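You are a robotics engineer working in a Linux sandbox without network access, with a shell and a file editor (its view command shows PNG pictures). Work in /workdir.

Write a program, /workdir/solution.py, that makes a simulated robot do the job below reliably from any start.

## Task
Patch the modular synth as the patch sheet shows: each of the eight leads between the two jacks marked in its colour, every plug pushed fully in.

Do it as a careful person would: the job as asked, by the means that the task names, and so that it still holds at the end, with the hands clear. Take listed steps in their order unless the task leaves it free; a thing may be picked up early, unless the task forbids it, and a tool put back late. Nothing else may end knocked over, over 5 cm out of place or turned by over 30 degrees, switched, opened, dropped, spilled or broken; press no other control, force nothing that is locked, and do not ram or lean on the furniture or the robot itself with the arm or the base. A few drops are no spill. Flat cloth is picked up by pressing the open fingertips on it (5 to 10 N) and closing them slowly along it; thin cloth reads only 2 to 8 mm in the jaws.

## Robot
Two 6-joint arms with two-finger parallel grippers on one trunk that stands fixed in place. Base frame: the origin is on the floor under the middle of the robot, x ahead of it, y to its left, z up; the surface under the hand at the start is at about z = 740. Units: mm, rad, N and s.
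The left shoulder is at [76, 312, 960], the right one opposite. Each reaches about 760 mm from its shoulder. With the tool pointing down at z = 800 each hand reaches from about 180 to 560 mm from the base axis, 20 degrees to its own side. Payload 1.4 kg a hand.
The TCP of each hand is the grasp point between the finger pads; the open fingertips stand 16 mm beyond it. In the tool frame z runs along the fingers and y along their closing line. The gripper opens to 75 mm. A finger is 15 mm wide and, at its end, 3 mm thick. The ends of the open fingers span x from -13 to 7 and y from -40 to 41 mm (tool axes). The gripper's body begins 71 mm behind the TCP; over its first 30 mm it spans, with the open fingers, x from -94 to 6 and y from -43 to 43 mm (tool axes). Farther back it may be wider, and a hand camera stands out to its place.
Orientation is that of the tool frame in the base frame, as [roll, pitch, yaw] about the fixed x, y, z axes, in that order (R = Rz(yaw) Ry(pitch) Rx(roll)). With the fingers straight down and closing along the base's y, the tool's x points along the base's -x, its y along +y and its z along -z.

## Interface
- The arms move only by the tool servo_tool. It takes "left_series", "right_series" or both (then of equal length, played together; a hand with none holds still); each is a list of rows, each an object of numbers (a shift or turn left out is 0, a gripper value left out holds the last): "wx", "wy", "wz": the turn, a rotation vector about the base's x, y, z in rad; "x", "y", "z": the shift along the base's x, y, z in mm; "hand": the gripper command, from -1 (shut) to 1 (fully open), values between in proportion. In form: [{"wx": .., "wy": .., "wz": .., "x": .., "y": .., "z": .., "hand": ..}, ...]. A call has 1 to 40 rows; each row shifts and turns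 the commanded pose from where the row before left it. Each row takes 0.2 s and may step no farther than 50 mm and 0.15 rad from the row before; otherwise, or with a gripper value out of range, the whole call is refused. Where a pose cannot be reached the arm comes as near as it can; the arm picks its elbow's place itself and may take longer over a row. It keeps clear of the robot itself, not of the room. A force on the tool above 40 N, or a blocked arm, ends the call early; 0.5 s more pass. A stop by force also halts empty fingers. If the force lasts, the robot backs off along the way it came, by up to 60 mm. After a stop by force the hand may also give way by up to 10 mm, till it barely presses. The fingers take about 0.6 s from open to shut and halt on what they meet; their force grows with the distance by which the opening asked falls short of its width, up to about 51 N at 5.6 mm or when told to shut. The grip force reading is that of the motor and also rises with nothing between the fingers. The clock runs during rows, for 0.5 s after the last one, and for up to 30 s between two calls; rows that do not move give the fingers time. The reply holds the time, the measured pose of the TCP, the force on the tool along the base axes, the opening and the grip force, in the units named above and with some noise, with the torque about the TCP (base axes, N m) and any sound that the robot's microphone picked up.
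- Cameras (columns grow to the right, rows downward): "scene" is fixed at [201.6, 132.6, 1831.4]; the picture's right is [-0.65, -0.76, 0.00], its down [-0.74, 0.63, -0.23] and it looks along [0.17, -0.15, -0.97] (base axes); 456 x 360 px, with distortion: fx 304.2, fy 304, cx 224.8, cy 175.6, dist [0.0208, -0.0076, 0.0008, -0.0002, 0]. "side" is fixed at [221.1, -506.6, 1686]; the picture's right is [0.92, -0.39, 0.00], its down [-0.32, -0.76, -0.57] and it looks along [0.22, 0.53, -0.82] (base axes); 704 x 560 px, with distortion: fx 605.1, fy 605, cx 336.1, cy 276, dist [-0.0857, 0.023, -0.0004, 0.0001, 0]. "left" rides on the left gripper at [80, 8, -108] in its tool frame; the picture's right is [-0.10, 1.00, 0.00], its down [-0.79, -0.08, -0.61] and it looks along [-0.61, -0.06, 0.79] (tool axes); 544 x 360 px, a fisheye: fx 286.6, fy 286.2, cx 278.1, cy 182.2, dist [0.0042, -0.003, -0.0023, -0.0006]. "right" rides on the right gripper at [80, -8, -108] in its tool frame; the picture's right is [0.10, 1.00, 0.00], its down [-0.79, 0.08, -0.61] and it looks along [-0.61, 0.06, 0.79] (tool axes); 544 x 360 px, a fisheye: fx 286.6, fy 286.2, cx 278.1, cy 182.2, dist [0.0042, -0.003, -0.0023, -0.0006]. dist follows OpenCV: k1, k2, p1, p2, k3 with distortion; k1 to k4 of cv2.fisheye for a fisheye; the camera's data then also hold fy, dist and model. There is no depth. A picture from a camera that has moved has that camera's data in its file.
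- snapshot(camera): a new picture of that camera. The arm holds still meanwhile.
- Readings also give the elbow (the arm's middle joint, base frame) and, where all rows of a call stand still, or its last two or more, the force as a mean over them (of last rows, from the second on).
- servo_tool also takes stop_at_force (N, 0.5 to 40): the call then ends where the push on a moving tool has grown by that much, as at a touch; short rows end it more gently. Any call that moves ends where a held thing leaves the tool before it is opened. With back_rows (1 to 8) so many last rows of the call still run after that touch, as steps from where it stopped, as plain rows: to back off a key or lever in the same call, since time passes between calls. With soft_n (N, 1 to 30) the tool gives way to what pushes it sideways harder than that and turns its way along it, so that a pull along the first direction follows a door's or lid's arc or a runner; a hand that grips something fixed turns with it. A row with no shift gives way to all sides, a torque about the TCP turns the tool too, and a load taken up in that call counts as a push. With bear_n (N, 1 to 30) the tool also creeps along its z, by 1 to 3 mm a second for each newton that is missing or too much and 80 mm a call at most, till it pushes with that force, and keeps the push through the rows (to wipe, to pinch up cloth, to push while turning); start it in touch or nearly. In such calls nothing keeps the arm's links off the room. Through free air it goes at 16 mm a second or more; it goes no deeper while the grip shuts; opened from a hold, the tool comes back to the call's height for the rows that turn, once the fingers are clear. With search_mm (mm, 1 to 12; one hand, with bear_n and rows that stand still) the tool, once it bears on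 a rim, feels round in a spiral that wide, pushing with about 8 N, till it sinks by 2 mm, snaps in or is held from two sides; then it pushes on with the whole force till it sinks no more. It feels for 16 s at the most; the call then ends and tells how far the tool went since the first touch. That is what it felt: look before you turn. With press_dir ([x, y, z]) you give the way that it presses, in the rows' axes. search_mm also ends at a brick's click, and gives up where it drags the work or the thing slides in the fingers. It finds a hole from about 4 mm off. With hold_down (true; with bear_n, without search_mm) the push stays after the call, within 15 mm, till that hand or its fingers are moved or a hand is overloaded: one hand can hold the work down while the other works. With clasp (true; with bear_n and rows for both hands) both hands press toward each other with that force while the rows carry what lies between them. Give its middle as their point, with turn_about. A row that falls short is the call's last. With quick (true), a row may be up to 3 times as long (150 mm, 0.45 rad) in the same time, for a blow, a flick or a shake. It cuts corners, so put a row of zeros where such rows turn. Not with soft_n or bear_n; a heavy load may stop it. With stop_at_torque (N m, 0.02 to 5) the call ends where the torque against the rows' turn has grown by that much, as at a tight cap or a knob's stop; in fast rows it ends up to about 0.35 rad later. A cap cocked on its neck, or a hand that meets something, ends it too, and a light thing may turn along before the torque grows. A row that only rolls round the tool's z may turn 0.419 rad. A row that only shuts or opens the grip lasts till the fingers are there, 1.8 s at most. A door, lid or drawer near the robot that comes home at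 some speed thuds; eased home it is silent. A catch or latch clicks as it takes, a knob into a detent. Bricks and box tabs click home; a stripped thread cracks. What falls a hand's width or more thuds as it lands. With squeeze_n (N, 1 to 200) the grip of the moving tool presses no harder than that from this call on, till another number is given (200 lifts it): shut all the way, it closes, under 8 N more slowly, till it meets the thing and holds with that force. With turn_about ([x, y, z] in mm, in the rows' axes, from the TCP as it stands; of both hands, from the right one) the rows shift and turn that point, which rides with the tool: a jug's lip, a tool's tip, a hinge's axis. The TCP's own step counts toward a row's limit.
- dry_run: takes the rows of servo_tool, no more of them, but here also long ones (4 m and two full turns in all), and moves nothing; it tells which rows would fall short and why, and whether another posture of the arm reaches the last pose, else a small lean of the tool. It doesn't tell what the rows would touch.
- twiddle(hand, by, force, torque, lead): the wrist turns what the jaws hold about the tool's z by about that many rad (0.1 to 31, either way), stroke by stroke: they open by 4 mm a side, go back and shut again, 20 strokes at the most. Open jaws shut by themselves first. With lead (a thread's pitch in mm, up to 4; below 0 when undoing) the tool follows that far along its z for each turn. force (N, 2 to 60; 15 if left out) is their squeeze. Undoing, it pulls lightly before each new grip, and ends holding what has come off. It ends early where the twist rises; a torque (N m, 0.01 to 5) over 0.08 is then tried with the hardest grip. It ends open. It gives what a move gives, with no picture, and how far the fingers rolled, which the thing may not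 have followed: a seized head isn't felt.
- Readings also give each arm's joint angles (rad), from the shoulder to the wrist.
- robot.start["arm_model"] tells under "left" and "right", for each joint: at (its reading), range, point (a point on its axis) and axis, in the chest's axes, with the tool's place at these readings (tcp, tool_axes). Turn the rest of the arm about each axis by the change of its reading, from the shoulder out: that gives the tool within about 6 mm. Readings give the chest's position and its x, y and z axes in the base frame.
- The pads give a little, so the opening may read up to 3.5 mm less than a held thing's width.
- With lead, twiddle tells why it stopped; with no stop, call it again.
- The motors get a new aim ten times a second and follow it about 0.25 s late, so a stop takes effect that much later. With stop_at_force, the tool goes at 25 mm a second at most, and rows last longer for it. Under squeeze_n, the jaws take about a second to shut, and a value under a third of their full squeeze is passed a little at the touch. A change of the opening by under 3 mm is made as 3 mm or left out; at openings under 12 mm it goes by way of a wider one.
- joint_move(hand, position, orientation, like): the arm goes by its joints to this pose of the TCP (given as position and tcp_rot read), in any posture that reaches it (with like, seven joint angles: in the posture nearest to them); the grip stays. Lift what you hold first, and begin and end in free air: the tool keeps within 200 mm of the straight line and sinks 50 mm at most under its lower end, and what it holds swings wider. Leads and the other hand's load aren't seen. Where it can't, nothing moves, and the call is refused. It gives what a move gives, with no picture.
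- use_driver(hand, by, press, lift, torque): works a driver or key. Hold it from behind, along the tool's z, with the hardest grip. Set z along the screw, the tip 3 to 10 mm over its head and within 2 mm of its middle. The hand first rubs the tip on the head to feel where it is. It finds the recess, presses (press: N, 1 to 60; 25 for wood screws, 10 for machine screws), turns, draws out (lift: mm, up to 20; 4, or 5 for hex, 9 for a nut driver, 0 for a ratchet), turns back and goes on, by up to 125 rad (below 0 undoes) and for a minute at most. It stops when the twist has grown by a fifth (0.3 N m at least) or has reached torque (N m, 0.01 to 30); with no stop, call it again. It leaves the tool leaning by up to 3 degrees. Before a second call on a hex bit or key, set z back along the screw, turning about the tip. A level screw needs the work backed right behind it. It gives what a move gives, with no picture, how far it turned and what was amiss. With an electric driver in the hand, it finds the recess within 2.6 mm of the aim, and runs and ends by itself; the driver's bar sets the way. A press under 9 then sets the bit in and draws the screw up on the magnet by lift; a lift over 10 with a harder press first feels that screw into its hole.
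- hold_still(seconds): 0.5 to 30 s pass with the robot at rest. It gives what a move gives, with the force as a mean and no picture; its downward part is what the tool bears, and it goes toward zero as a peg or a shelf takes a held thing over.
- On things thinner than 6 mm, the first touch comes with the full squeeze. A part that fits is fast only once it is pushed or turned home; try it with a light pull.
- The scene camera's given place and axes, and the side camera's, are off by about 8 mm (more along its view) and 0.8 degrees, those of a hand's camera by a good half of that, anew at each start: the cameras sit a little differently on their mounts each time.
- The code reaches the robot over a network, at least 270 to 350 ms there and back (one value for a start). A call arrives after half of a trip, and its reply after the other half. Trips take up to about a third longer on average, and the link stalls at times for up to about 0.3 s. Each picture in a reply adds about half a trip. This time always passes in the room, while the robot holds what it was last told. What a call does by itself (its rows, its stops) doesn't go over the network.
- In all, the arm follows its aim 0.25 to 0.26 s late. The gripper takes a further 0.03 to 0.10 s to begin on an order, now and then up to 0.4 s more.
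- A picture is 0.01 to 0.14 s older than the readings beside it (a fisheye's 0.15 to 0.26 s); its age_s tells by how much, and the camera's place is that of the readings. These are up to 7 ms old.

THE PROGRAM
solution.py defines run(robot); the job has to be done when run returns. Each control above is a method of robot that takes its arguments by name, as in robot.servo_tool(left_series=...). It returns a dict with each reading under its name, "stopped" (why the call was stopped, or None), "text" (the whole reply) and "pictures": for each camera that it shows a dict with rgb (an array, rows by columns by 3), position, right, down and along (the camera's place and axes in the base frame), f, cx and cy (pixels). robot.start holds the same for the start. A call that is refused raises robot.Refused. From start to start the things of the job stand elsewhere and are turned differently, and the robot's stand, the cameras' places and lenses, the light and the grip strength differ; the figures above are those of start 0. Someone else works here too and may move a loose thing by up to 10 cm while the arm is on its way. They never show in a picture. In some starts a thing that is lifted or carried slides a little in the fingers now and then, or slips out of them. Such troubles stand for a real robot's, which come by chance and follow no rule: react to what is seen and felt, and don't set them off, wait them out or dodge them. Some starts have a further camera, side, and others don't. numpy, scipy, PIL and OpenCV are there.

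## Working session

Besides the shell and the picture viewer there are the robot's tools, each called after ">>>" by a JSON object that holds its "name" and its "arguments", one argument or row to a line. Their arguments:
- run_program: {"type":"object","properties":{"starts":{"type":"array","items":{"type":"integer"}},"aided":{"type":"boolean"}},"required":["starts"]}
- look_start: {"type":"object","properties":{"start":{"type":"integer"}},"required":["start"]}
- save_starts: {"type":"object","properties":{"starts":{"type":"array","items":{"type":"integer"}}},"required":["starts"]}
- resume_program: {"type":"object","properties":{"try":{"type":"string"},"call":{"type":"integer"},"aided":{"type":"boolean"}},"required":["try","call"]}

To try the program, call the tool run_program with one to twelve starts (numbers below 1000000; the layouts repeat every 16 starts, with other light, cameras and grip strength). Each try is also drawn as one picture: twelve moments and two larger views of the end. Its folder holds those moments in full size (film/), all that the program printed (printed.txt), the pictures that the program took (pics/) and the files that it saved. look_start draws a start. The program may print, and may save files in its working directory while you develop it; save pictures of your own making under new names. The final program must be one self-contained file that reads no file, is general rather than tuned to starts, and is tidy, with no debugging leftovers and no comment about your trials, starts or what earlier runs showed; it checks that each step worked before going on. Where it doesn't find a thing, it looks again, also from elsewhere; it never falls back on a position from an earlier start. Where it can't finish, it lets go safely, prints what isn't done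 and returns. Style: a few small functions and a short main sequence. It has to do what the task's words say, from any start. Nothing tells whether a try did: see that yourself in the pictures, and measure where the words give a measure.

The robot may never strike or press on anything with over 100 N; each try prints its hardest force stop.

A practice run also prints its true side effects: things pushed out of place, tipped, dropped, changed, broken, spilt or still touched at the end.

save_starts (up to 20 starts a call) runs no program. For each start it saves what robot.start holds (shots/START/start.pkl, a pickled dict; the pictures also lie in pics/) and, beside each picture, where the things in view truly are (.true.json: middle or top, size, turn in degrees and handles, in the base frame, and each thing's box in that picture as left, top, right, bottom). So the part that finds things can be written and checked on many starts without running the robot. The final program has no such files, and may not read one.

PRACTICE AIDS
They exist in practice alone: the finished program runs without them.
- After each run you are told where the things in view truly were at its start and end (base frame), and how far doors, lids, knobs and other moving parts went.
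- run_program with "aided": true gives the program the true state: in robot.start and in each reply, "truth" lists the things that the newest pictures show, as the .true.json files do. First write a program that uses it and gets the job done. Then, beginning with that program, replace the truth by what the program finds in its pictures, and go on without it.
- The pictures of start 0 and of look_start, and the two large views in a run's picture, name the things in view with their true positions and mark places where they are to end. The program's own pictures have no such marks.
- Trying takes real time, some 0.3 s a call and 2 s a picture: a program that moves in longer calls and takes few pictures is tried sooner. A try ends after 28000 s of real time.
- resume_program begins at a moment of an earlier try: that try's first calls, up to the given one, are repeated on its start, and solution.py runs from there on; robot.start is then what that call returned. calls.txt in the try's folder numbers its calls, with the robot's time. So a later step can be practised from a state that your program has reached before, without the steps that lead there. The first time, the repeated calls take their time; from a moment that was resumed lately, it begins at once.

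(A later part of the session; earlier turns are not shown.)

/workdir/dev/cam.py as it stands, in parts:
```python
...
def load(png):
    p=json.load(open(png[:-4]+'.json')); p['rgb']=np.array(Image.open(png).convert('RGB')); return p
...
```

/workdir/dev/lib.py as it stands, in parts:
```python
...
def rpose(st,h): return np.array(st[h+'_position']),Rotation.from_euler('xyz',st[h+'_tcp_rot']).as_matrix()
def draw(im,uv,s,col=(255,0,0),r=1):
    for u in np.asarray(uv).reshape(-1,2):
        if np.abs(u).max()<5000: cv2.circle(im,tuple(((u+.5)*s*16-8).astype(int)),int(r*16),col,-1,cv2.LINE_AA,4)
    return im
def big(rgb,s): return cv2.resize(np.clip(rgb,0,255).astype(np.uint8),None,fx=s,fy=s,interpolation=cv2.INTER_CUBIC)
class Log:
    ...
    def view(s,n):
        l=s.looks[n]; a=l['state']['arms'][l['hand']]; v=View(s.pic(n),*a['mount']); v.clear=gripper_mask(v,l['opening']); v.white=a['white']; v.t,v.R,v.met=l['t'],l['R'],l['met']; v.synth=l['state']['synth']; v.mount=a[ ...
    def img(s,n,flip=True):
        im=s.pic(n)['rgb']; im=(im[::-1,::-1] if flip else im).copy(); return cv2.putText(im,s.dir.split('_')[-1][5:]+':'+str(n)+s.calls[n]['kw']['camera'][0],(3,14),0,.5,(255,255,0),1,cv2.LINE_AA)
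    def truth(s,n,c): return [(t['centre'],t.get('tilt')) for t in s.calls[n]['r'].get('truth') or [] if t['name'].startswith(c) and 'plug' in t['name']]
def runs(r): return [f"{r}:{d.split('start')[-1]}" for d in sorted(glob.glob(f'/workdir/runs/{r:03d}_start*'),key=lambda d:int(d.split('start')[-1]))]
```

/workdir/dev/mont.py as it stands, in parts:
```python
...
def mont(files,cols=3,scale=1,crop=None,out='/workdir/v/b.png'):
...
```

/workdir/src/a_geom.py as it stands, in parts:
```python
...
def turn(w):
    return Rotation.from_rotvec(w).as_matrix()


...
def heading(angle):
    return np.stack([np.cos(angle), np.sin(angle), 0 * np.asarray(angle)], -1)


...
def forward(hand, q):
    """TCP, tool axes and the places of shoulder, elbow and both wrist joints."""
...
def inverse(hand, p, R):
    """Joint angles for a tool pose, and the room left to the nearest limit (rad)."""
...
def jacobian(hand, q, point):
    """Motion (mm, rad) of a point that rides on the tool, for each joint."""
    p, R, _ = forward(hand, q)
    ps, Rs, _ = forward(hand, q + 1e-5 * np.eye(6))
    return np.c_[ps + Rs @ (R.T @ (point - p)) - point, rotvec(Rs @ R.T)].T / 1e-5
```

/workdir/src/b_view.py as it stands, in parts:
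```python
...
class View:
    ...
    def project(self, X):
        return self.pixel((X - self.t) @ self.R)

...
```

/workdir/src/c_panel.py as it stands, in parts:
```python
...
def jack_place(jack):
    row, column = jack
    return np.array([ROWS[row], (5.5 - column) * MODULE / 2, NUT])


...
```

```bash
cd /workdir; cat > dev/n.sh <<'E'
#!/bin/bash
# n.sh run start : compact notes
sed -E 's/array\(//g; s/np\.float64\(([^)]*)\)/\1/g; s/np\.int64\(([^)]*)\)/\1/g; s/\.0([],) ])/\1/g; s/([0-9])\.([], ])/\1\2/g; s/ +/ /g; s/\[ /[/g; s/ \]/]/g; s/\]\)/]/g; s/ ,/,/g' /workdir/runs/$(printf %03d $1)_start$2/notes.txt
E
chmod +x dev/n.sh; dev/n.sh 19 0 | head -70 | cut -c1-200
```

```text
[38 73s] found red [([496, 228, 745], -85, 15, 0.93), ([535, 229, 746], -83, 14, 0.9)] [([497, 227, 745], 90), ([537, 226, 745], 90)]
[38 73s] take red left (1, 2)
[42 81s] close [([0.96, -1.26, -8.25], 13, 2.5, 0.94)] [0, 0] [([497, 227, 745], 90), ([537, 226, 745], 90)]
[44 84s] near [-0.02 -1.04 -0.03] 6 0.95 slant 50 cost 0.59
[46 87s] down [0.68 -0.65 -9.79] [-5.1 -0.2 11.8]
[47 89s] down [1.55 0.06 -8.03] [-5.5 1.9 22.2]
[48 90s] down [1.53 1.36 -4.86] [-2.1 3.3 28.2]
[50 92s] opening 8.3 tip [11.83 -0 33.47] slant 43.21
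[54 107s] insert (1, 2) left az -22.22 lean 43.21 cost 0.28
[61 115s] held 1.8 0.1 0.48 [213, 226, 227]
[63 117s] hover [0 0.32 4.56]
[65 119s] hover [0.29 0.56 2.09]
[68 122s] feel 219 first [-0.38 0.82 -0.7] now [0.39 0.26 -1.52] ray 1.15 in 0.2 [-2.3 1.3 2.2]
[70 124s] feel 219 first [-0.38 0.82 -0.71] now [0.27 0.29 -1.7] ray 1.09 in 0.24 [1.5 -0.2 3.1]
[72 126s] feel 220 first [-0.37 0.81 -0.71] now [0.28 0.28 -1.7] ray 1.09 in 0.26 [-0.1 0.7 3.4]
[74 128s] feel 219 first [-0.36 0.8 -0.71] now [0.29 0.28 -1.71] ray 1.09 in 0.28 [1.3 -0.5 3.6]
[76 130s] feel 220 first [-0.35 0.8 -0.71] now [0.3 0.28 -1.7] ray 1.09 in 0.28 [1.1 -1.1 2.5]
[78 132s] feel 221 first [-0.33 0.78 -0.72] now [0.32 0.26 -1.71] ray 1.09 in 0.29 [0.8 0.3 2.5]
[80 133s] feel 222 first [-0.31 0.78 -0.72] now [0.34 0.25 -1.71] ray 1.09 in 0.3 [1.2 0.3 2]
[82 135s] feel 221 first [-0.29 0.77 -0.73] now [0.35 0.24 -1.72] ray 1.09 in 0.31 [1 0 3]
[84 137s] feel 219 first [-0.29 0.77 -0.8] now [0.36 0.24 -1.79] ray 1.09 in 0.36 [1.4 0.2 2.8]
[86 139s] feel 222 first [-0.42 0.74 -0.77] now [0.12 0.1 -1.44] ray 0.94 in 0.34 [2 -0.4 2.4]
[88 141s] feel 221 first [-0.71 0.71 -0.81] now [-0.06 0.19 -1.8] ray 1.09 in 0.41 [2.4 0.1 2.3]
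[90 142s] feel 222 first [-3.64 -0.07 -2.49] now [-5.75 0.79 -1.76] ray -2.39 in 0 [0.4 0.9 3.3]
[96 149s] feel 221 first [1.06 -2.28 -0.57] now [-1.03 -1.72 0.12] ray -2.23 in 0 [0.3 0.4 4.7]
[98 151s] feel 221 first [1.08 -2.27 -0.58] now [-1.01 -1.71 0.11] ray -2.23 in 0 [0 0 4.7]
[100 153s] feel 222 first [1.14 -2.27 -0.61] now [-0.83 -1.64 -0.12] ray -2.1 in 0 [-1.7 -0.1 3]
[102 155s] feel 222 first [1.1 -2.3 -0.58] now [-0.51 -1.65 -0.18] ray -1.77 in 0 [-3.4 -0.4 2.9]
[104 156s] feel 219 first [1.04 -2.26 -0.56] now [-0.44 -1.75 -0.11] ray -1.62 in 0 [-2.6 0.4 3.8]
[106 158s] feel 223 first [0.98 -2.27 -0.55] now [-0.55 -1.78 0] ray -1.68 in 0 [1 -1.2 3.5]
[108 160s] feel 219 first [1.07 -2.22 -0.56] now [-0.41 -1.69 -0.11] ray -1.62 in 0 [0.1 -2.1 4.3]
[110 162s] feel 219 first [1.2 -1.91 -0.55] now [0.21 -1.66 -0.3] ray -1.03 in 0 [-1.3 -1.3 3.6]
[112 164s] feel 220 first [1.12 -1.75 -0.51] now [0.87 -1.62 -0.09] ray -0.4 in 0 [1.1 -2.1 2]
[114 166s] feel 222 first [1.07 0.52 -0.52] now [1.33 0.79 -0.24] ray 0.01 in 0 [1.5 -2.4 2.6]
[116 167s] feel 222 first [1.12 0.62 -0.52] now [1.41 0.78 -0.35] ray 0.13 in 0 [1.5 -2 3.7]
[118 169s] feel 220 first [1.02 1.2 -0.52] now [1.27 1.21 -0.3] ray 0.14 in 0 [2.5 -1.3 4.3]
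[119 171s] SETBACK red the hole was not found
[127 184s] found red [([430, 61, 744], -118, 17, 0.85), ([438, 102, 753], 120, 40, 0.83)] [([428, 62, 747], 77), ([436, 105, 755], 50)]
[127 184s] take red left (1, 2)
[131 190s] close [([-0.72, 0.47, -0.18], 6, 45.7, 0.88)] [0, 0] [([428, 62, 747], 77), ([436, 105, 755], 50)]
[133 193s] near [0.2 0.97 2.43] 0.69 0.91 slant 47 cost 0.21
[135 196s] down [-0.23 0.02 0.07] [-1.6 1 0.1]
[137 198s] opening 7.6 tip [17.82 -0 29.65] slant 47.73
[141 209s] insert (1, 2) left az -22.22 lean 47.73 cost 0.28
[148 218s] held -0.4 0.1 0.47 [218, 222, 230]
[150 220s] hover [-1.07 0.38 5.11]
[152 222s] hover [-0.81 0.36 2.12]
[155 225s] feel 220 first [0.42 0 -1.04] now [0.24 0.06 -1.44] ray -0.08 in 0.29 [-0.9 0.7 1.2]
[157 227s] feel 220 first [0.43 -0 -1.06] now [0.1 0.03 -1.65] ray -0.14 in 0.35 [-2.7 0.6 1.1]
[159 229s] feel 220 first [0.44 -0.02 -1.07] now [0.11 0.01 -1.66] ray -0.14 in 0.4 [0.2 -0.1 1.2]
[161 231s] feel 220 first [0.45 -0.02 -1.08] now [0.12 0.01 -1.67] ray -0.14 in 0.43 [0 -0.2 2]
[163 232s] feel 221 first [0.44 -0.02 -1.08] now [0.11 0.01 -1.67] ray -0.14 in 0.44 [0.6 0.6 2.2]
[165 234s] feel 220 first [0.46 -0.04 -1.1] now [0.13 -0.01 -1.69] ray -0.14 in 0.46 [0.5 -0.7 1.7]
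[167 236s] feel 220 first [0.47 -0.04 -1.11] now [0.14 -0.01 -1.7] ray -0.14 in 0.48 [-0.7 -0.4 1.6]
[169 238s] feel 220 first [0.51 -0.18 -1.25] now [0.18 -0.15 -1.84] ray -0.14 in 0.62 [1.6 -1 1.5]
[171 240s] feel 221 first [0.5 -0.18 -1.25] now [0.09 -0.05 -1.64] ray -0.3 in 0.61 [2.4 -0.5 1.2]
[173 242s] feel 221 first [0.5 -0.17 -1.24] now [0.09 -0.04 -1.63] ray -0.3 in 0.6 [3.2 -0.3 1.1]
[175 244s] feel 221 first [0.5 -0.15 -1.23] now [0.09 -0.03 -1.62] ray -0.3 in 0.59 [2.6 -0.7 0.7]
[177 245s] feel 221 first [0.45 -0.14 -1.22] now [0.12 -0.11 -1.81] ray -0.14 in 0.58 [1.6 -0.1 1.3]
[179 247s] feel 222 first [0.46 -0.13 -1.21] now [0.05 -0 -1.6] ray -0.3 in 0.56 [1.8 -0.6 1]
[181 249s] feel 222 first [0.44 -0.12 -1.2] now [0.11 -0.09 -1.79] ray -0.14 in 0.56 [2.1 0 0.3]
[183 251s] feel 221 first [0.42 -0.11 -1.19] now [0.1 -0.08 -1.78] ray -0.14 in 0.55 [1 0.1 1]
[185 253s] feel 223 first [0.45 -0.12 -1.19] now [0.13 -0.08 -1.78] ray -0.14 in 0.55 [2.6 -1.4 1.5]
[187 254s] feel 223 first [0.43 -0.1 -1.19] now [0.01 0.02 -1.58] ray -0.3 in 0.54 [1.6 -0.6 0.6]
[189 256s] feel 222 first [0.4 -0.09 -1.18] now [0.08 -0.06 -1.77] ray -0.14 in 0.54 [1.5 -0.4 1.7]
[191 258s] feel 222 first [0.43 -0.1 -1.17] now [0.11 -0.07 -1.77] ray -0.14 in 0.53 [3 -1.3 0.5]
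[193 260s] feel 222 first [0.42 -0.09 -1.16] now [0.1 -0.06 -1.75] ray -0.14 in 0.51 [2.6 -1.6 0.1]
[195 262s] feel 222 first [0.39 -0.09 -1.15] now [0.07 -0.05 -1.74] ray -0.14 in 0.51 [2.8 -1.9 -0.1]
[197 264s] feel 222 first [0.35 -0.07 -1.13] now [0.02 -0.03 -1.72] ray -0.14 in 0.49 [3.1 -0.5 0.6]
[199 265s] feel 222 first [0.36 -0.08 -1.13] now [-0.05 0.05 -1.53] ray -0.3 in 0.5 [2.8 -1.1 0]
```

```bash
cd /workdir; dev/n.sh 19 0 | tail -n +72 | awk '!/feel/ || (++k%4==1)' | cut -c1-200; cd dev;  cat > t24.py <<'E'
from lib import *
L=Log('19:0'); fs=[]
for n in (65,84,90,96,114,118,152,157,199,201):
    v=L.view(n); J=v.synth[0]+v.synth[1]@jack_place((1,2)); u=v.project(J).round().astype(int)
    im=big(v.rgb,6); ring=J+np.r_[4*heading(np.arange(12)*np.pi/6),[[0,0,0]]]; draw(im,v.project(ring),6,r=1.2)
    im=im[(u[1]-15)*6:(u[1]+38)*6,(u[0]-25)*6:(u[0]+25)*6][::-1,::-1]; fs.append(cv2.putText((255*(im/255)**.7).astype(np.uint8),str(n),(3,14),0,.5,(255,255,0)))
mont(fs,5,1)
E
python t24.py
```

```text
[202 269s] SETBACK red the hole was not found
[210 282s] found red [([431, 106, 747], 136, 25, 0.88), ([371, 107, 743], -131, 30, 0.85)] [([371, 108, 746], 85), ([430, 108, 750], 68)]
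[210 282s] take red left (1, 2)
[214 288s] close [([1.2, 1.35, 1.79], 7, 17.9, 0.93)] [0, 0] [([371, 108, 746], 85), ([430, 108, 750], 68)]
[216 290s] near [-0.29 0.09 0.34] 5.09 0.94 slant 60 cost 2.58
[218 294s] down [1.01 0.43 -9.17] [-4.1 2.6 12.9]
[219 295s] down [1.22 -0.12 -7.02] [-2.2 1.4 21]
[220 297s] down [2.12 0.62 -6.28] [-6.6 3.8 28.1]
[222 299s] opening 0 tip [16.32 -0 27.84] slant 63.75
[222 299s] SETBACK red the plug was missed
[228 307s] found red [([362, 97, 742], -137, 9, 0.9), ([432, 112, 742], 127, 8, 0.87)] [([362, 99, 746], 82), ([430, 115, 745], 85)]
[228 307s] take red left (1, 2)
[232 314s] close [([0.83, 1.7, 1.37], 8, 1.3, 0.91)] [82, 0] [([362, 99, 746], 82), ([430, 115, 745], 85)]
[234 317s] near [0.58 0.19 -1.25] 1.72 0.94 slant 60 cost 2.25
[236 321s] down [1.19 -0.27 -7.08] [2.7 3.3 9.5]
[237 322s] down [1.32 -0.1 -5.77] [4.1 7.5 17.6]
[238 324s] down [1.99 0.42 -4.82] [7.2 10.2 22.5]
[240 325s] opening 8.3 tip [16.42 0 28.03] slant 60.01
[244 337s] insert (1, 2) left az -22.22 lean 54.01 cost 2.36
[251 346s] held 1.8 0.3 0.55 [209, 225, 217]
[253 348s] hover [0.34 -1.41 5.71]
[255 350s] hover [-0.4 -0.88 2.48]
[258 353s] feel 204 first [-0.58 0.39 -0.34] now [-2.23 1.19 0.07] ray -1.88 in 0.02 [1.3 -1.2 1.9]
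[263 357s] push 200 [-0.61 0.16 -1.65] [-2.31 -5.85 -0.02] cmd [0 0 -2] felt [-0.8 0.6 0.7] [([551, 92, 815], 4), ([478, 30, 760], 33)]
[265 360s] push 172 [-0.73 0.28 -2.62] [-1.14 -3.05 -0.01] cmd [-0.28 0.21 -5] felt [4.9 -2.5 1.7] [([550, 93, 814], 1), ([478, 30, 760], 33)]
[267 362s] push 156 [0.09 0.08 -3.27] [-0.62 -1.66 -0.32] cmd [1.44 -0.67 -8] felt [2.4 -1.1 3.5] [([550, 93, 813], 1), ([478, 30, 760], 33)]
[269 364s] push 126 [0.06 0.4 -4.59] [-0.09 -0.53 -0.25] cmd [2.27 -1.05 -11] felt [2.5 -0.6 5] [([549, 93, 812], 2), ([478, 30, 760], 33)]
[271 366s] push 114 [0.22 0.16 -6.25] [-0.2 -0.66 -0.68] cmd [3.15 -1.26 -14] felt [4.4 -1.9 6] [([549, 93, 810], 2), ([478, 30, 760], 33)]
[273 368s] push 93 [0.21 0.99 -7.51] [-0.01 -0.37 -0.61] cmd [4.69 -1.92 -17] felt [4.6 -2 9] [([549, 93, 809], 3), ([478, 30, 760], 33)]
[275 370s] push 0 [-0.02 0.36 -9.46] [-0 -0 -0] cmd [6.3 -2.62 -20] felt [-2.6 1 15.8] [([549, 93, 808], 3), ([478, 30, 760], 33)]
[277 372s] push 0 [-3.09 2 -13.59] [-0 -0 -0] cmd [5.39 -2.27 -23] felt [-0.4 -0.7 17.8] [([549, 93, 807], 3), ([478, 30, 760], 33)]
[279 374s] push 0 [-4.29 1.76 -15.23] [-0 -0 0] cmd [5.25 -2.52 -26] felt [4.1 -1.9 18.7] [([549, 93, 807], 3), ([478, 30, 760], 33)]
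[281 376s] push 0 [-4.93 1.39 -16.56] [-0 -0 0] cmd [6.68 -3.19 -29] felt [3.4 -0.8 20] [([549, 93, 807], 3), ([478, 30, 760], 33)]
[283 378s] push 0 [-6.16 2.59 -19.78] [-0 -0 0] cmd [7.87 -3.46 -32] felt [4.3 -2 18.6] [([549, 93, 807], 3), ([478, 30, 760], 33)]
[285 380s] push 0 [-6.89 2.81 -21.51] [-0 -0 0] cmd [9.38 -4.17 -35] felt [4.7 -2.4 19.8] [([550, 93, 807], 1), ([478, 30, 760], 33)]
[287 382s] push 0 [3.38 -2.21 -5.85] [0 0 0] cmd [11.02 -5 -38] felt [4.8 -2.5 -0.1] [([550, 93, 807], 1), ([478, 30, 760], 33)]
[289 384s] push 0 [2.72 -1.71 -5.31] [0 0 0] cmd [12.7 -5.88 -41] felt [10.6 -4.4 -3.8] [([549, 93, 807], 1), ([478, 30, 760], 33)]
[291 386s] push 0 [2.55 -2.15 -6.05] [0 0 0] cmd [16.41 -7.42 -44] felt [3.4 -0.9 1.2] [([549, 93, 807], 1), ([478, 30, 760], 33)]
[293 388s] push 0 [0.14 -0.53 -6.28] [0 0 0] cmd [17.61 -7.74 -47] felt [11.2 -4.7 -3.4] [([547, 94, 807], 1), ([476, 31, 760], 33)]
[295 390s] push 0 [0.64 -0.26 -6.58] [0 0 0] cmd [21.52 -9.38 -50] felt [5 -3.1 0.8] [([547, 94, 807], 1), ([476, 31, 760], 33)]
[297 392s] push 0 [-0.96 -0.79 -7.2] [0 0 0] cmd [23.27 -10.46 -53] felt [9.8 -4.1 -1.2] [([547, 94, 807], 2), ([476, 31, 760], 33)]
[299 394s] push 0 [-0.76 -0.9 -7.2] [0 0 0] cmd [26.7 -11.9 -56] felt [7.7 -3 -0.2] [([547, 94, 807], 2), ([476, 31, 760], 33)]
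[301 396s] push 0 [-1.51 -1.08 -7.84] [0 0 0] cmd [29.4 -12.95 -59] felt [7.3 -2.6 2] [([547, 94, 807], 2), ([476, 31, 760], 33)]
[303 398s] push 0 [-1.79 -0.51 -8.03] [0 0 0] cmd [31.95 -13.86 -62] felt [10.4 -3.6 -0.5] [([547, 94, 807], 2), ([476, 31, 760], 33)]
[305 400s] push 0 [-0.88 -0.39 -8.41] [0 0 0] cmd [35.59 -15.12 -65] felt [3.1 -1.5 7.4] [([547, 94, 807], 2), ([476, 31, 760], 33)]
[306 402s] SETBACK red the plug did not snap in
[308 409s] STOP stopped in row 19 (left hand): the force on the tool passed its limit at 59 N (the readings are from after the stop); the commanded pose is now the me
[308 409s] heard snap
[308 409s] exception, another exception occurred:

Traceback (most recent call last):
 File "solution.py", line 1208, in run
 try: _run(Proxy(robot))
 ~~~~^^^^^^^^^^^^^^
 File "solution.py", line 1163, in run
 patch_lead(bench, colour)
 ~~~~~~~~~~^^^^^^^^^^^^^^^
 File "solution.py", line 1154, in patch_lead
 recover(bench, colour)
 ~~~~~~~^^^^^^^^^^^^^^^
 File "solution.py", line 1142, in recover
 put_down(bench, arm, bench.seen[colour]
 ~~~~~~~~^^^^^^^^^^^^^^^^^^^^^^^^^^^^^^^^
 File "solution.py", line 935, in put_down
 carry(arm, [raised(arm, q[np.argmax(margin > 0.08)], 830), q[np.argmax(margin > 0.08)]], 15)
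 ~~~~~^^^^^^^^^^^^^^^^^^^^^^^^^^^^^^^^^^^^^^^^^^^^^^^^^^^^^^^^^^^^^^^^^^^^^^^^^^^^^^^^^^^^^^^
 File "solution.py", line 897, in carry
 raise Setback('the plug did not stay in the fingers')
<run_path>.Setback: the plug did not stay in the fingers

[308 409s] end real 572.58
```

View /workdir/v/b.png

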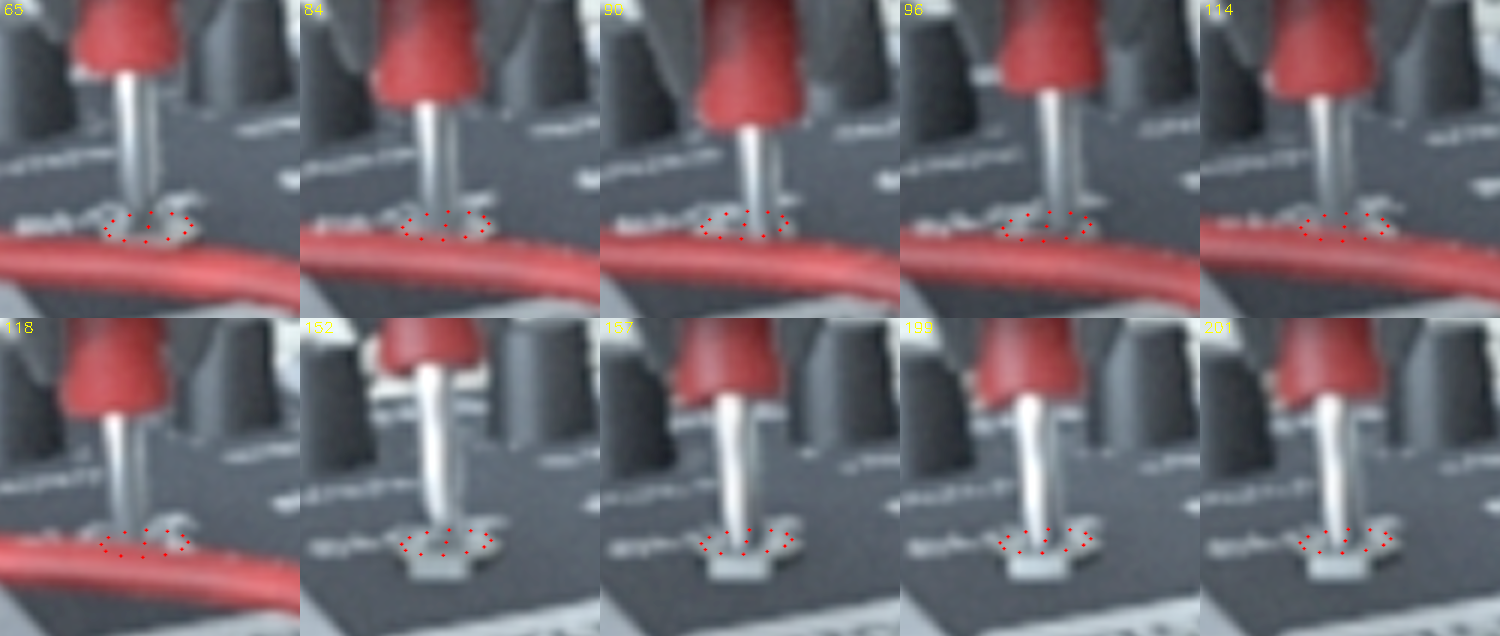

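```bash
cd /workdir/dev; cat > t24.py <<'E'
from lib import *
L=Log('19:0')
def rp(n): return rpose(L.calls[n]['r'],'left')
p,R=rp(255); 
for n in range(256,309):
    c=L.calls[n]
    if c['name']!='servo_tool': continue
    for r in c['kw']['left_series']:
        p=p+[r.get(k,0) for k in 'xyz']; R=turn([r.get(k,0) for k in ('wx','wy','wz')])@R
    pm,Rm=rp(n); qc,m=inverse('left',p,R); qm=inverse('left',pm,Rm)[0]; r=c['r']
    tau=jacobian('left',qm,pm).T@np.r_[r['left_force'],1000*np.array(r['left_moment'])]/1000
    if 268<n<296 or n>304: print(n,round(r['time'],1),'d',(p-pm).round(),'qc',qc,'lead',qc-qm,'tau',tau.round(1))
print(L.calls[286]['r']['text'][:420]); print(L.calls[308]['r']['text'][:420])
for n in (65,84,90,96,118,157,199,258,262): print(n,L.truth(n,'red')[0:2],[t for t in L.calls[n]['r']['truth'] if 'synth' in t['name'] and 'lead' not in t['name']][:1] if n==65 else '') if L.calls[n]['name']=='snapshot' else 0
E
python t24.py | cut -c1-420
```

```text
Traceback (most recent call last):
  File "/workdir/dev/t24.py", line 4, in <module>
    p,R=rp(255);
        ~~^^^^^
  File "/workdir/dev/t24.py", line 3, in rp
    def rp(n): return rpose(L.calls[n]['r'],'left')
                      ~~~~~^^^^^^^^^^^^^^^^^^^^^^^^
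  File "/workdir/dev/lib.py", line 8, in rpose
    def rpose(st,h): return np.array(st[h+'_position']),Rotation.from_euler('xyz',st[h+'_tcp_rot']).as_matrix()
                                     ~~^^^^^^^^^^^^^^^
KeyError: 'left_position'
```

```bash
cd /workdir/dev; sed -i 's/p,R=rp(255)/p,R=rp(254)/' t24.py; python t24.py | cut -c1-420
```

```text
270 365.6 d [-32.  13. -35.] qc [ 0.38  0.65  2.07 -0.42  1.53 -0.  ] lead [ 0.    0.01  0.01  0.16 -0.    0.  ] tau [ 0.  -3.9 -3.9 -2.  -0.   0. ]
272 367.6 d [-38.  14. -41.] qc [ 0.38  0.66  2.08 -0.41  1.52 -0.01] lead [ 0.    0.02  0.01  0.19 -0.    0.  ] tau [ 0.  -5.4 -5.  -2.6 -0.   0. ]
274 369.6 d [-43.  17. -46.] qc [ 0.38  0.67  2.09 -0.4   1.52 -0.01] lead [ 0.    0.02  0.01  0.21 -0.    0.  ] tau [ 0.  -7.5 -4.4 -2.5 -0.1  0.1]
276 371.6 d [-56.  21. -55.] qc [ 0.38  0.68  2.09 -0.33  1.51 -0.01] lead [ 0.    0.02  0.01  0.27 -0.    0.  ] tau [ 0.4 -8.9 -6.  -3.3 -0.2  0.1]
278 373.7 d [-68.  26. -63.] qc [ 0.38  0.68  2.09 -0.28  1.51 -0.01] lead [ 0.    0.03  0.02  0.31 -0.    0.  ] tau [  0.1 -10.1  -8.   -4.3  -0.1   0. ]
280 375.7 d [-74.  28. -66.] qc [ 0.38  0.69  2.09 -0.25  1.51 -0.01] lead [-0.    0.03  0.02  0.34 -0.01  0.01] tau [ -0.3 -10.6  -8.1  -4.4   0.   -0. ]
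282 377.8 d [-81.  31. -68.] qc [ 0.38  0.69  2.1  -0.22  1.51 -0.01] lead [ 0.    0.03  0.02  0.37 -0.    0.01] tau [  0.1 -10.1  -8.1  -4.3  -0.1   0. ]
284 379.8 d [-86.  33. -71.] qc [ 0.38  0.7   2.1  -0.2   1.51 -0.01] lead [ 0.    0.03  0.02  0.38 -0.    0.  ] tau [  0.2 -10.8  -8.7  -4.6  -0.1   0. ]
286 382.3 d [-100.   39.  -88.] qc [ 0.38  0.7   2.1  -0.18  1.51 -0.01] lead [ 0.    0.04  0.02  0.47 -0.01  0.  ] tau [ 0.2 -0.9 -2.  -1.  -0.   0. ]
288 384.3 d [-107.   40.  -93.] qc [ 0.38  0.7   2.1  -0.16  1.5  -0.01] lead [ 0.    0.05  0.02  0.48 -0.01  0.  ] tau [-0.  -0.1 -3.1 -1.3  0.1 -0. ]
290 386.3 d [-104.   40.  -92.] qc [ 0.38  0.71  2.1  -0.17  1.5  -0.01] lead [ 0.    0.05  0.02  0.47 -0.01  0.  ] tau [-0.2 -1.3 -1.8 -0.9  0.1 -0. ]
292 388.3 d [-111.   43.  -97.] qc [ 0.38  0.71  2.1  -0.14  1.51 -0.01] lead [ 0.    0.07  0.01  0.5  -0.    0.  ] tau [ 0.  -0.4 -3.5 -1.5  0.1 -0. ]
294 390.3 d [-108.   41.  -96.] qc [ 0.38  0.71  2.1  -0.15  1.51 -0.01] lead [ 0.    0.07  0.01  0.48 -0.    0.  ] tau [ 0.4 -1.5 -2.6 -1.3 -0.1  0.1]
306 402.5 d [-121.   47. -106.] qc [ 0.38  0.74  2.1  -0.1   1.51 -0.01] lead [ 0.    0.09 -0.    0.54 -0.    0.  ] tau [-0.  -2.1 -4.9 -2.2  0.1  0. ]
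307 404.1 d [-100.   42.  -82.] qc [ 0.38  0.64  2.1  -0.    1.51 -0.01] lead [-0.    0.08 -0.    0.44  0.01  0.  ] tau [ 0.3  1.5 -1.8 -0.9  0.  -0. ]
308 408.8 d [-121.   46. -112.] qc [0.5  1.23 1.31 1.13 1.51 0.01] lead [ 0.03  0.38  0.01  0.2  -0.03  0.04] tau [-0.1 -6.  -3.1  0.4 -0.   0. ]
time: 382.3
left_position: [538.9, 99.2, 810.5]
left_tcp_rot: [-3.105, 1.052, 2.738]
left_force: [4.8, -2.5, -0.1]
left_moment: [-0.06, -0.13, 0.02]
left_opening: 8.5
left_grip_force: 51.3
left_joint angles: [0.379, 0.654, 0.0, 2.08, -0.646, 1.511, -0.012]
left_elbow: [228.0, 232.9, 1169.1]
right_position: [274.6, -456.4, 983.5]
right_tcp_rot: [3.121, -0.026, 3.131]
right_force: [-0.9, 0.5, -0.4]
right_moment: [0.01,
time: 408.8
left_position: [435.9, 101.6, 806.5]
left_tcp_rot: [-3.112, 0.056, 2.637]
left_force: [0.4, 0.0, 14.8]
left_moment: [0.03, 0.04, 0.02]
left_opening: 8.3
left_grip_force: 51.0
left_joint angles: [0.476, 0.85, 0.0, 1.306, 0.93, 1.539, -0.028]
left_elbow: [254.0, 200.0, 1134.0]
right_position: [274.9, -456.6, 983.7]
right_tcp_rot: [3.121, -0.026, 3.131]
right_force: [-1.6, 0.1, -1.0]
right_moment: [0.0, 0.01
65 [([444.0, 59.0, 756.0], 49), ([549.0, 94.0, 819.0], 8)] []
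84 [([444.0, 59.0, 756.0], 49), ([548.0, 94.0, 816.0], 9)] 
90 [([444.0, 59.0, 756.0], 49), ([545.0, 93.0, 815.0], 9)] 
96 [([444.0, 59.0, 756.0], 49), ([550.0, 91.0, 817.0], 8)] 
118 [([444.0, 59.0, 756.0], 49), ([550.0, 95.0, 817.0], 8)] 
157 [([419.0, 125.0, 752.0], 62), ([556.0, 91.0, 815.0], 22)] 
199 [([419.0, 124.0, 752.0], 62), ([556.0, 91.0, 815.0], 21)] 
258 [([550.0, 93.0, 816.0], 3), ([478.0, 30.0, 760.0], 33)] 
262 [([551.0, 92.0, 815.0], 4), ([478.0, 30.0, 760.0], 33)] 
```

```bash
cd /workdir/dev; cat > t24.py <<'E'
from lib import *
L=Log('19:0'); fs=[]
for n in L.snaps:
    if 128<n<149 or 211<n<222: print(n,L.truth(n,'red'),L.looks[n]['met'] if n in L.looks else '')
for n in (129,131,133,136,144,221): fs.append(L.img(min(L.snaps,key=lambda m:abs(m-n))))
mont(fs,3,1)
E
python t24.py
```

```text
129 [([428.0, 62.0, 747.0], 77), ([436.0, 105.0, 755.0], 50)] 0
131 [([428.0, 62.0, 747.0], 77), ([436.0, 105.0, 755.0], 50)] 0
133 [([428.0, 62.0, 747.0], 77), ([437.0, 105.0, 755.0], 52)] 0
136 [([427.0, 61.0, 745.0], 86), ([439.0, 104.0, 750.0], 68)] 0
144 [([417.0, 127.0, 751.0], 64), ([554.0, 99.0, 855.0], 23)] 218
146 [([418.0, 126.0, 751.0], 63), ([556.0, 87.0, 845.0], 22)] 222
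148 [([418.0, 126.0, 752.0], 63), ([556.0, 89.0, 832.0], 22)] 230
212 [([371.0, 108.0, 746.0], 85), ([430.0, 108.0, 750.0], 68)] 0
214 [([371.0, 108.0, 746.0], 85), ([430.0, 108.0, 750.0], 68)] 0
216 [([370.0, 107.0, 746.0], 85), ([431.0, 109.0, 748.0], 74)] 0
221 [([369.0, 105.0, 746.0], 84), ([432.0, 109.0, 746.0], 77)] 0
```

View /workdir/v/b.png

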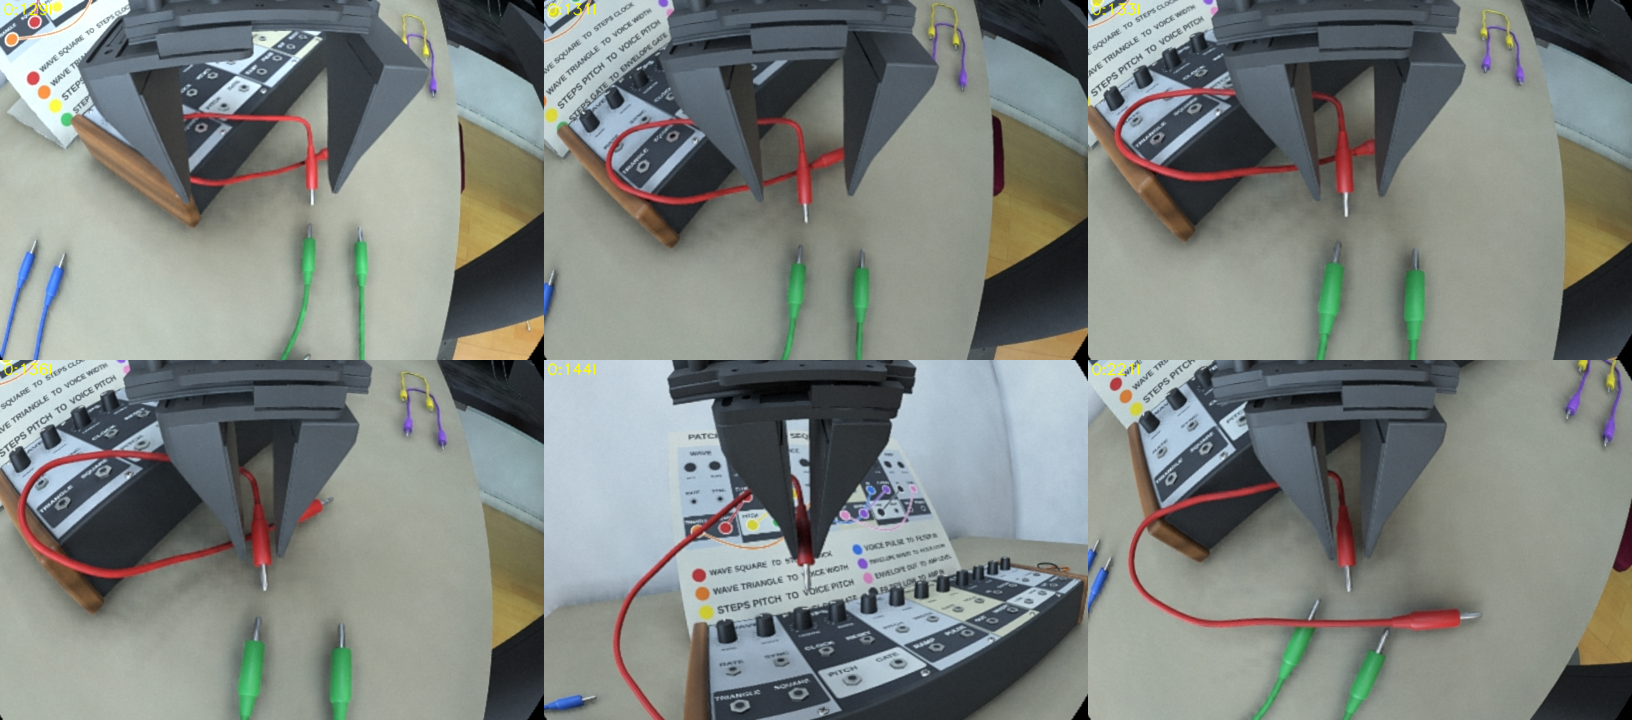

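```bash
cd /workdir/dev; cat > t26.py <<'E'
from lib import *
D=[]
for r in runs(17)+runs(19)+runs(18):
    L=Log(r)
    for n,l in L.looks.items():
        if l['met']<130: continue
        h=l['hand']; m=max(k for k in L.calls if k<n and L.calls[k]['name']!='snapshot'); rd=L.calls[m]['r']
        if abs(rd[h+'_force'][2])>2.5 and l['caller'] in('feel_for_hole','push_home'): continue
        if l['caller'] in('feel_for_hole','push_home'): continue
        q=inverse(h,*rpose(rd,h))[0]; off=l['state']['arms'][h]['offset']
        D.append((r,h,q,off,l['met'],l['caller']))
pickle.dump(D,open('off.pk','wb'))
E
python t26.py; cat > t27.py <<'E'
from lib import *
D=pickle.load(open('off.pk','rb')); print(len(D))
groups=sorted({d[:2] for d in D}); G=np.array([[d[:2]==g for g in groups] for d in D],float); O=np.array([d[3] for d in D])
def cen(A): return A-G@np.linalg.lstsq(G,A,rcond=None)[0]
J=np.array([jacobian(d[1],d[2],forward(d[1],d[2])[0]) for d in D])
def rep(E,t): 
    e=np.einsum('nij,nj->ni',J,E); print(t,'joint deg',np.degrees(E.std(0)),'tcp',e[:,:3].std(0),'rot',np.degrees(e[:,3:].std(0)))
rep(cen(O),'const')
for com in ((-30,0,-110),(-44,0,-110),(-10,0,-110),(-30,0,-70)):
    F=np.array([jacobian(d[1],d[2],(lambda p,R,_:p+R@np.array(com,float))(*forward(d[1],d[2])))[2] for d in D])/1000
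    Fc,Oc=cen(F),cen(O); k=(Fc*Oc).sum(0)/((Fc*Fc).sum(0)+1e-9); rep(Oc-Fc*k,str(com)); print('   k',k,Fc.std(0))
for g in groups[:16]:
    m=np.array([d[:2]==g for d in D]); print(g,m.sum(),np.degrees(O[m].mean(0)),((Fc[m]*Oc[m]).sum(0)/((Fc[m]**2).sum(0)+1e-9))[1:5])
E
python t27.py
```

```text
148
const joint deg [0.57 0.59 1.39 1.08 0.46 0.48] tcp [2.45 3.18 3.48] rot [0.39 0.31 0.19]
(-30, 0, -110) joint deg [0.57 0.57 1.37 1.01 0.46 0.45] tcp [2.18 3.11 3.6 ] rot [0.37 0.26 0.26]
   k [  0.     0.05   0.08  -0.15   0.06 -13.86] [0.   0.06 0.04 0.04 0.01 0.  ]
(-44, 0, -110) joint deg [0.57 0.57 1.38 1.02 0.46 0.48] tcp [2.16 3.15 3.63] rot [0.38 0.24 0.19]
   k [ 0.    0.05  0.08 -0.15  0.11  0.  ] [0.   0.06 0.04 0.04 0.01 0.  ]
(-10, 0, -110) joint deg [0.57 0.57 1.37 1.01 0.46 0.45] tcp [2.19 3.11 3.58] rot [0.38 0.26 0.26]
   k [ 0.    0.05  0.09 -0.15  0.03 -5.71] [0.   0.06 0.04 0.05 0.01 0.  ]
(-30, 0, -70) joint deg [0.57 0.55 1.38 1.02 0.46 0.45] tcp [2.12 3.1  3.86] rot [0.38 0.25 0.26]
   k [  0.     0.06   0.04  -0.11   0.04 -13.86] [0.   0.06 0.05 0.06 0.01 0.  ]
('17:0', 'left') 6 [ 1.2   0.   -0.97  0.75  2.25  0.65] [ 0.05  0.14 -0.18 -7.75]
('17:0', 'right') 9 [ 0.61 -2.23  2.58 -2.38  1.16  0.68] [ 0.08  0.19 -0.14  0.28]
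('17:1', 'left') 2 [ 0.29  5.3  -7.71  7.15  0.1   0.54] [  0.12   0.12  -0.34 -34.5 ]
('17:1', 'right') 2 [-0.04 -1.33  1.04 -1.14  0.27 -2.37] [ 0.22 -0.44  0.03 27.34]
('17:2', 'left') 6 [ 1.42 -2.61  1.1  -1.44  2.08  3.33] [ 0.08  0.49 -0.51 -7.2 ]
('17:2', 'right') 9 [-0.07 -0.71  0.51 -0.23  0.16  2.2 ] [ 0.09 -0.18  0.05  0.03]
('17:3', 'left') 8 [-0.44 -0.99  0.76  0.02 -0.31  2.9 ] [ 0.04 -0.07 -0.03  0.28]
('17:3', 'right') 6 [-0.8   1.36 -2.25  3.01 -0.9  -3.5 ] [-0.11 -0.24 -0.01  8.82]
('17:4', 'left') 9 [-0.48 -4.05  4.79 -4.81 -0.31  1.49] [-0.01  0.05 -0.04 -0.1 ]
('17:4', 'right') 5 [-2.13  1.4  -2.13  4.19 -2.41 -1.47] [-0.48 -0.69  0.09 14.41]
('17:5', 'left') 11 [ 0.57  0.26 -0.68  0.9   1.99  1.34] [ 0.07 -0.07 -0.05  0.03]
('17:5', 'right') 6 [ 0.96 -0.36 -0.92  1.18  1.85 -1.52] [ 0.08  0.3  -0.34 -5.26]
('17:6', 'left') 8 [ 0.25 -0.73  1.01 -0.62  1.04  0.66] [ 0.13 -0.16  0.01  1.17]
('17:6', 'right') 6 [-2.58  0.1  -1.66  2.42 -4.22 -2.71] [-0.03  0.03 -0.29 13.05]
('17:8', 'left') 9 [-0.38  3.38 -4.74  4.87 -0.72 -3.25] [ 0.   -0.45  0.21 -0.27]
('17:8', 'right') 6 [ 1.28 -4.13  2.18 -1.86  1.36  1.72] [ 0.17  0.82 -0.81 -3.71]
```

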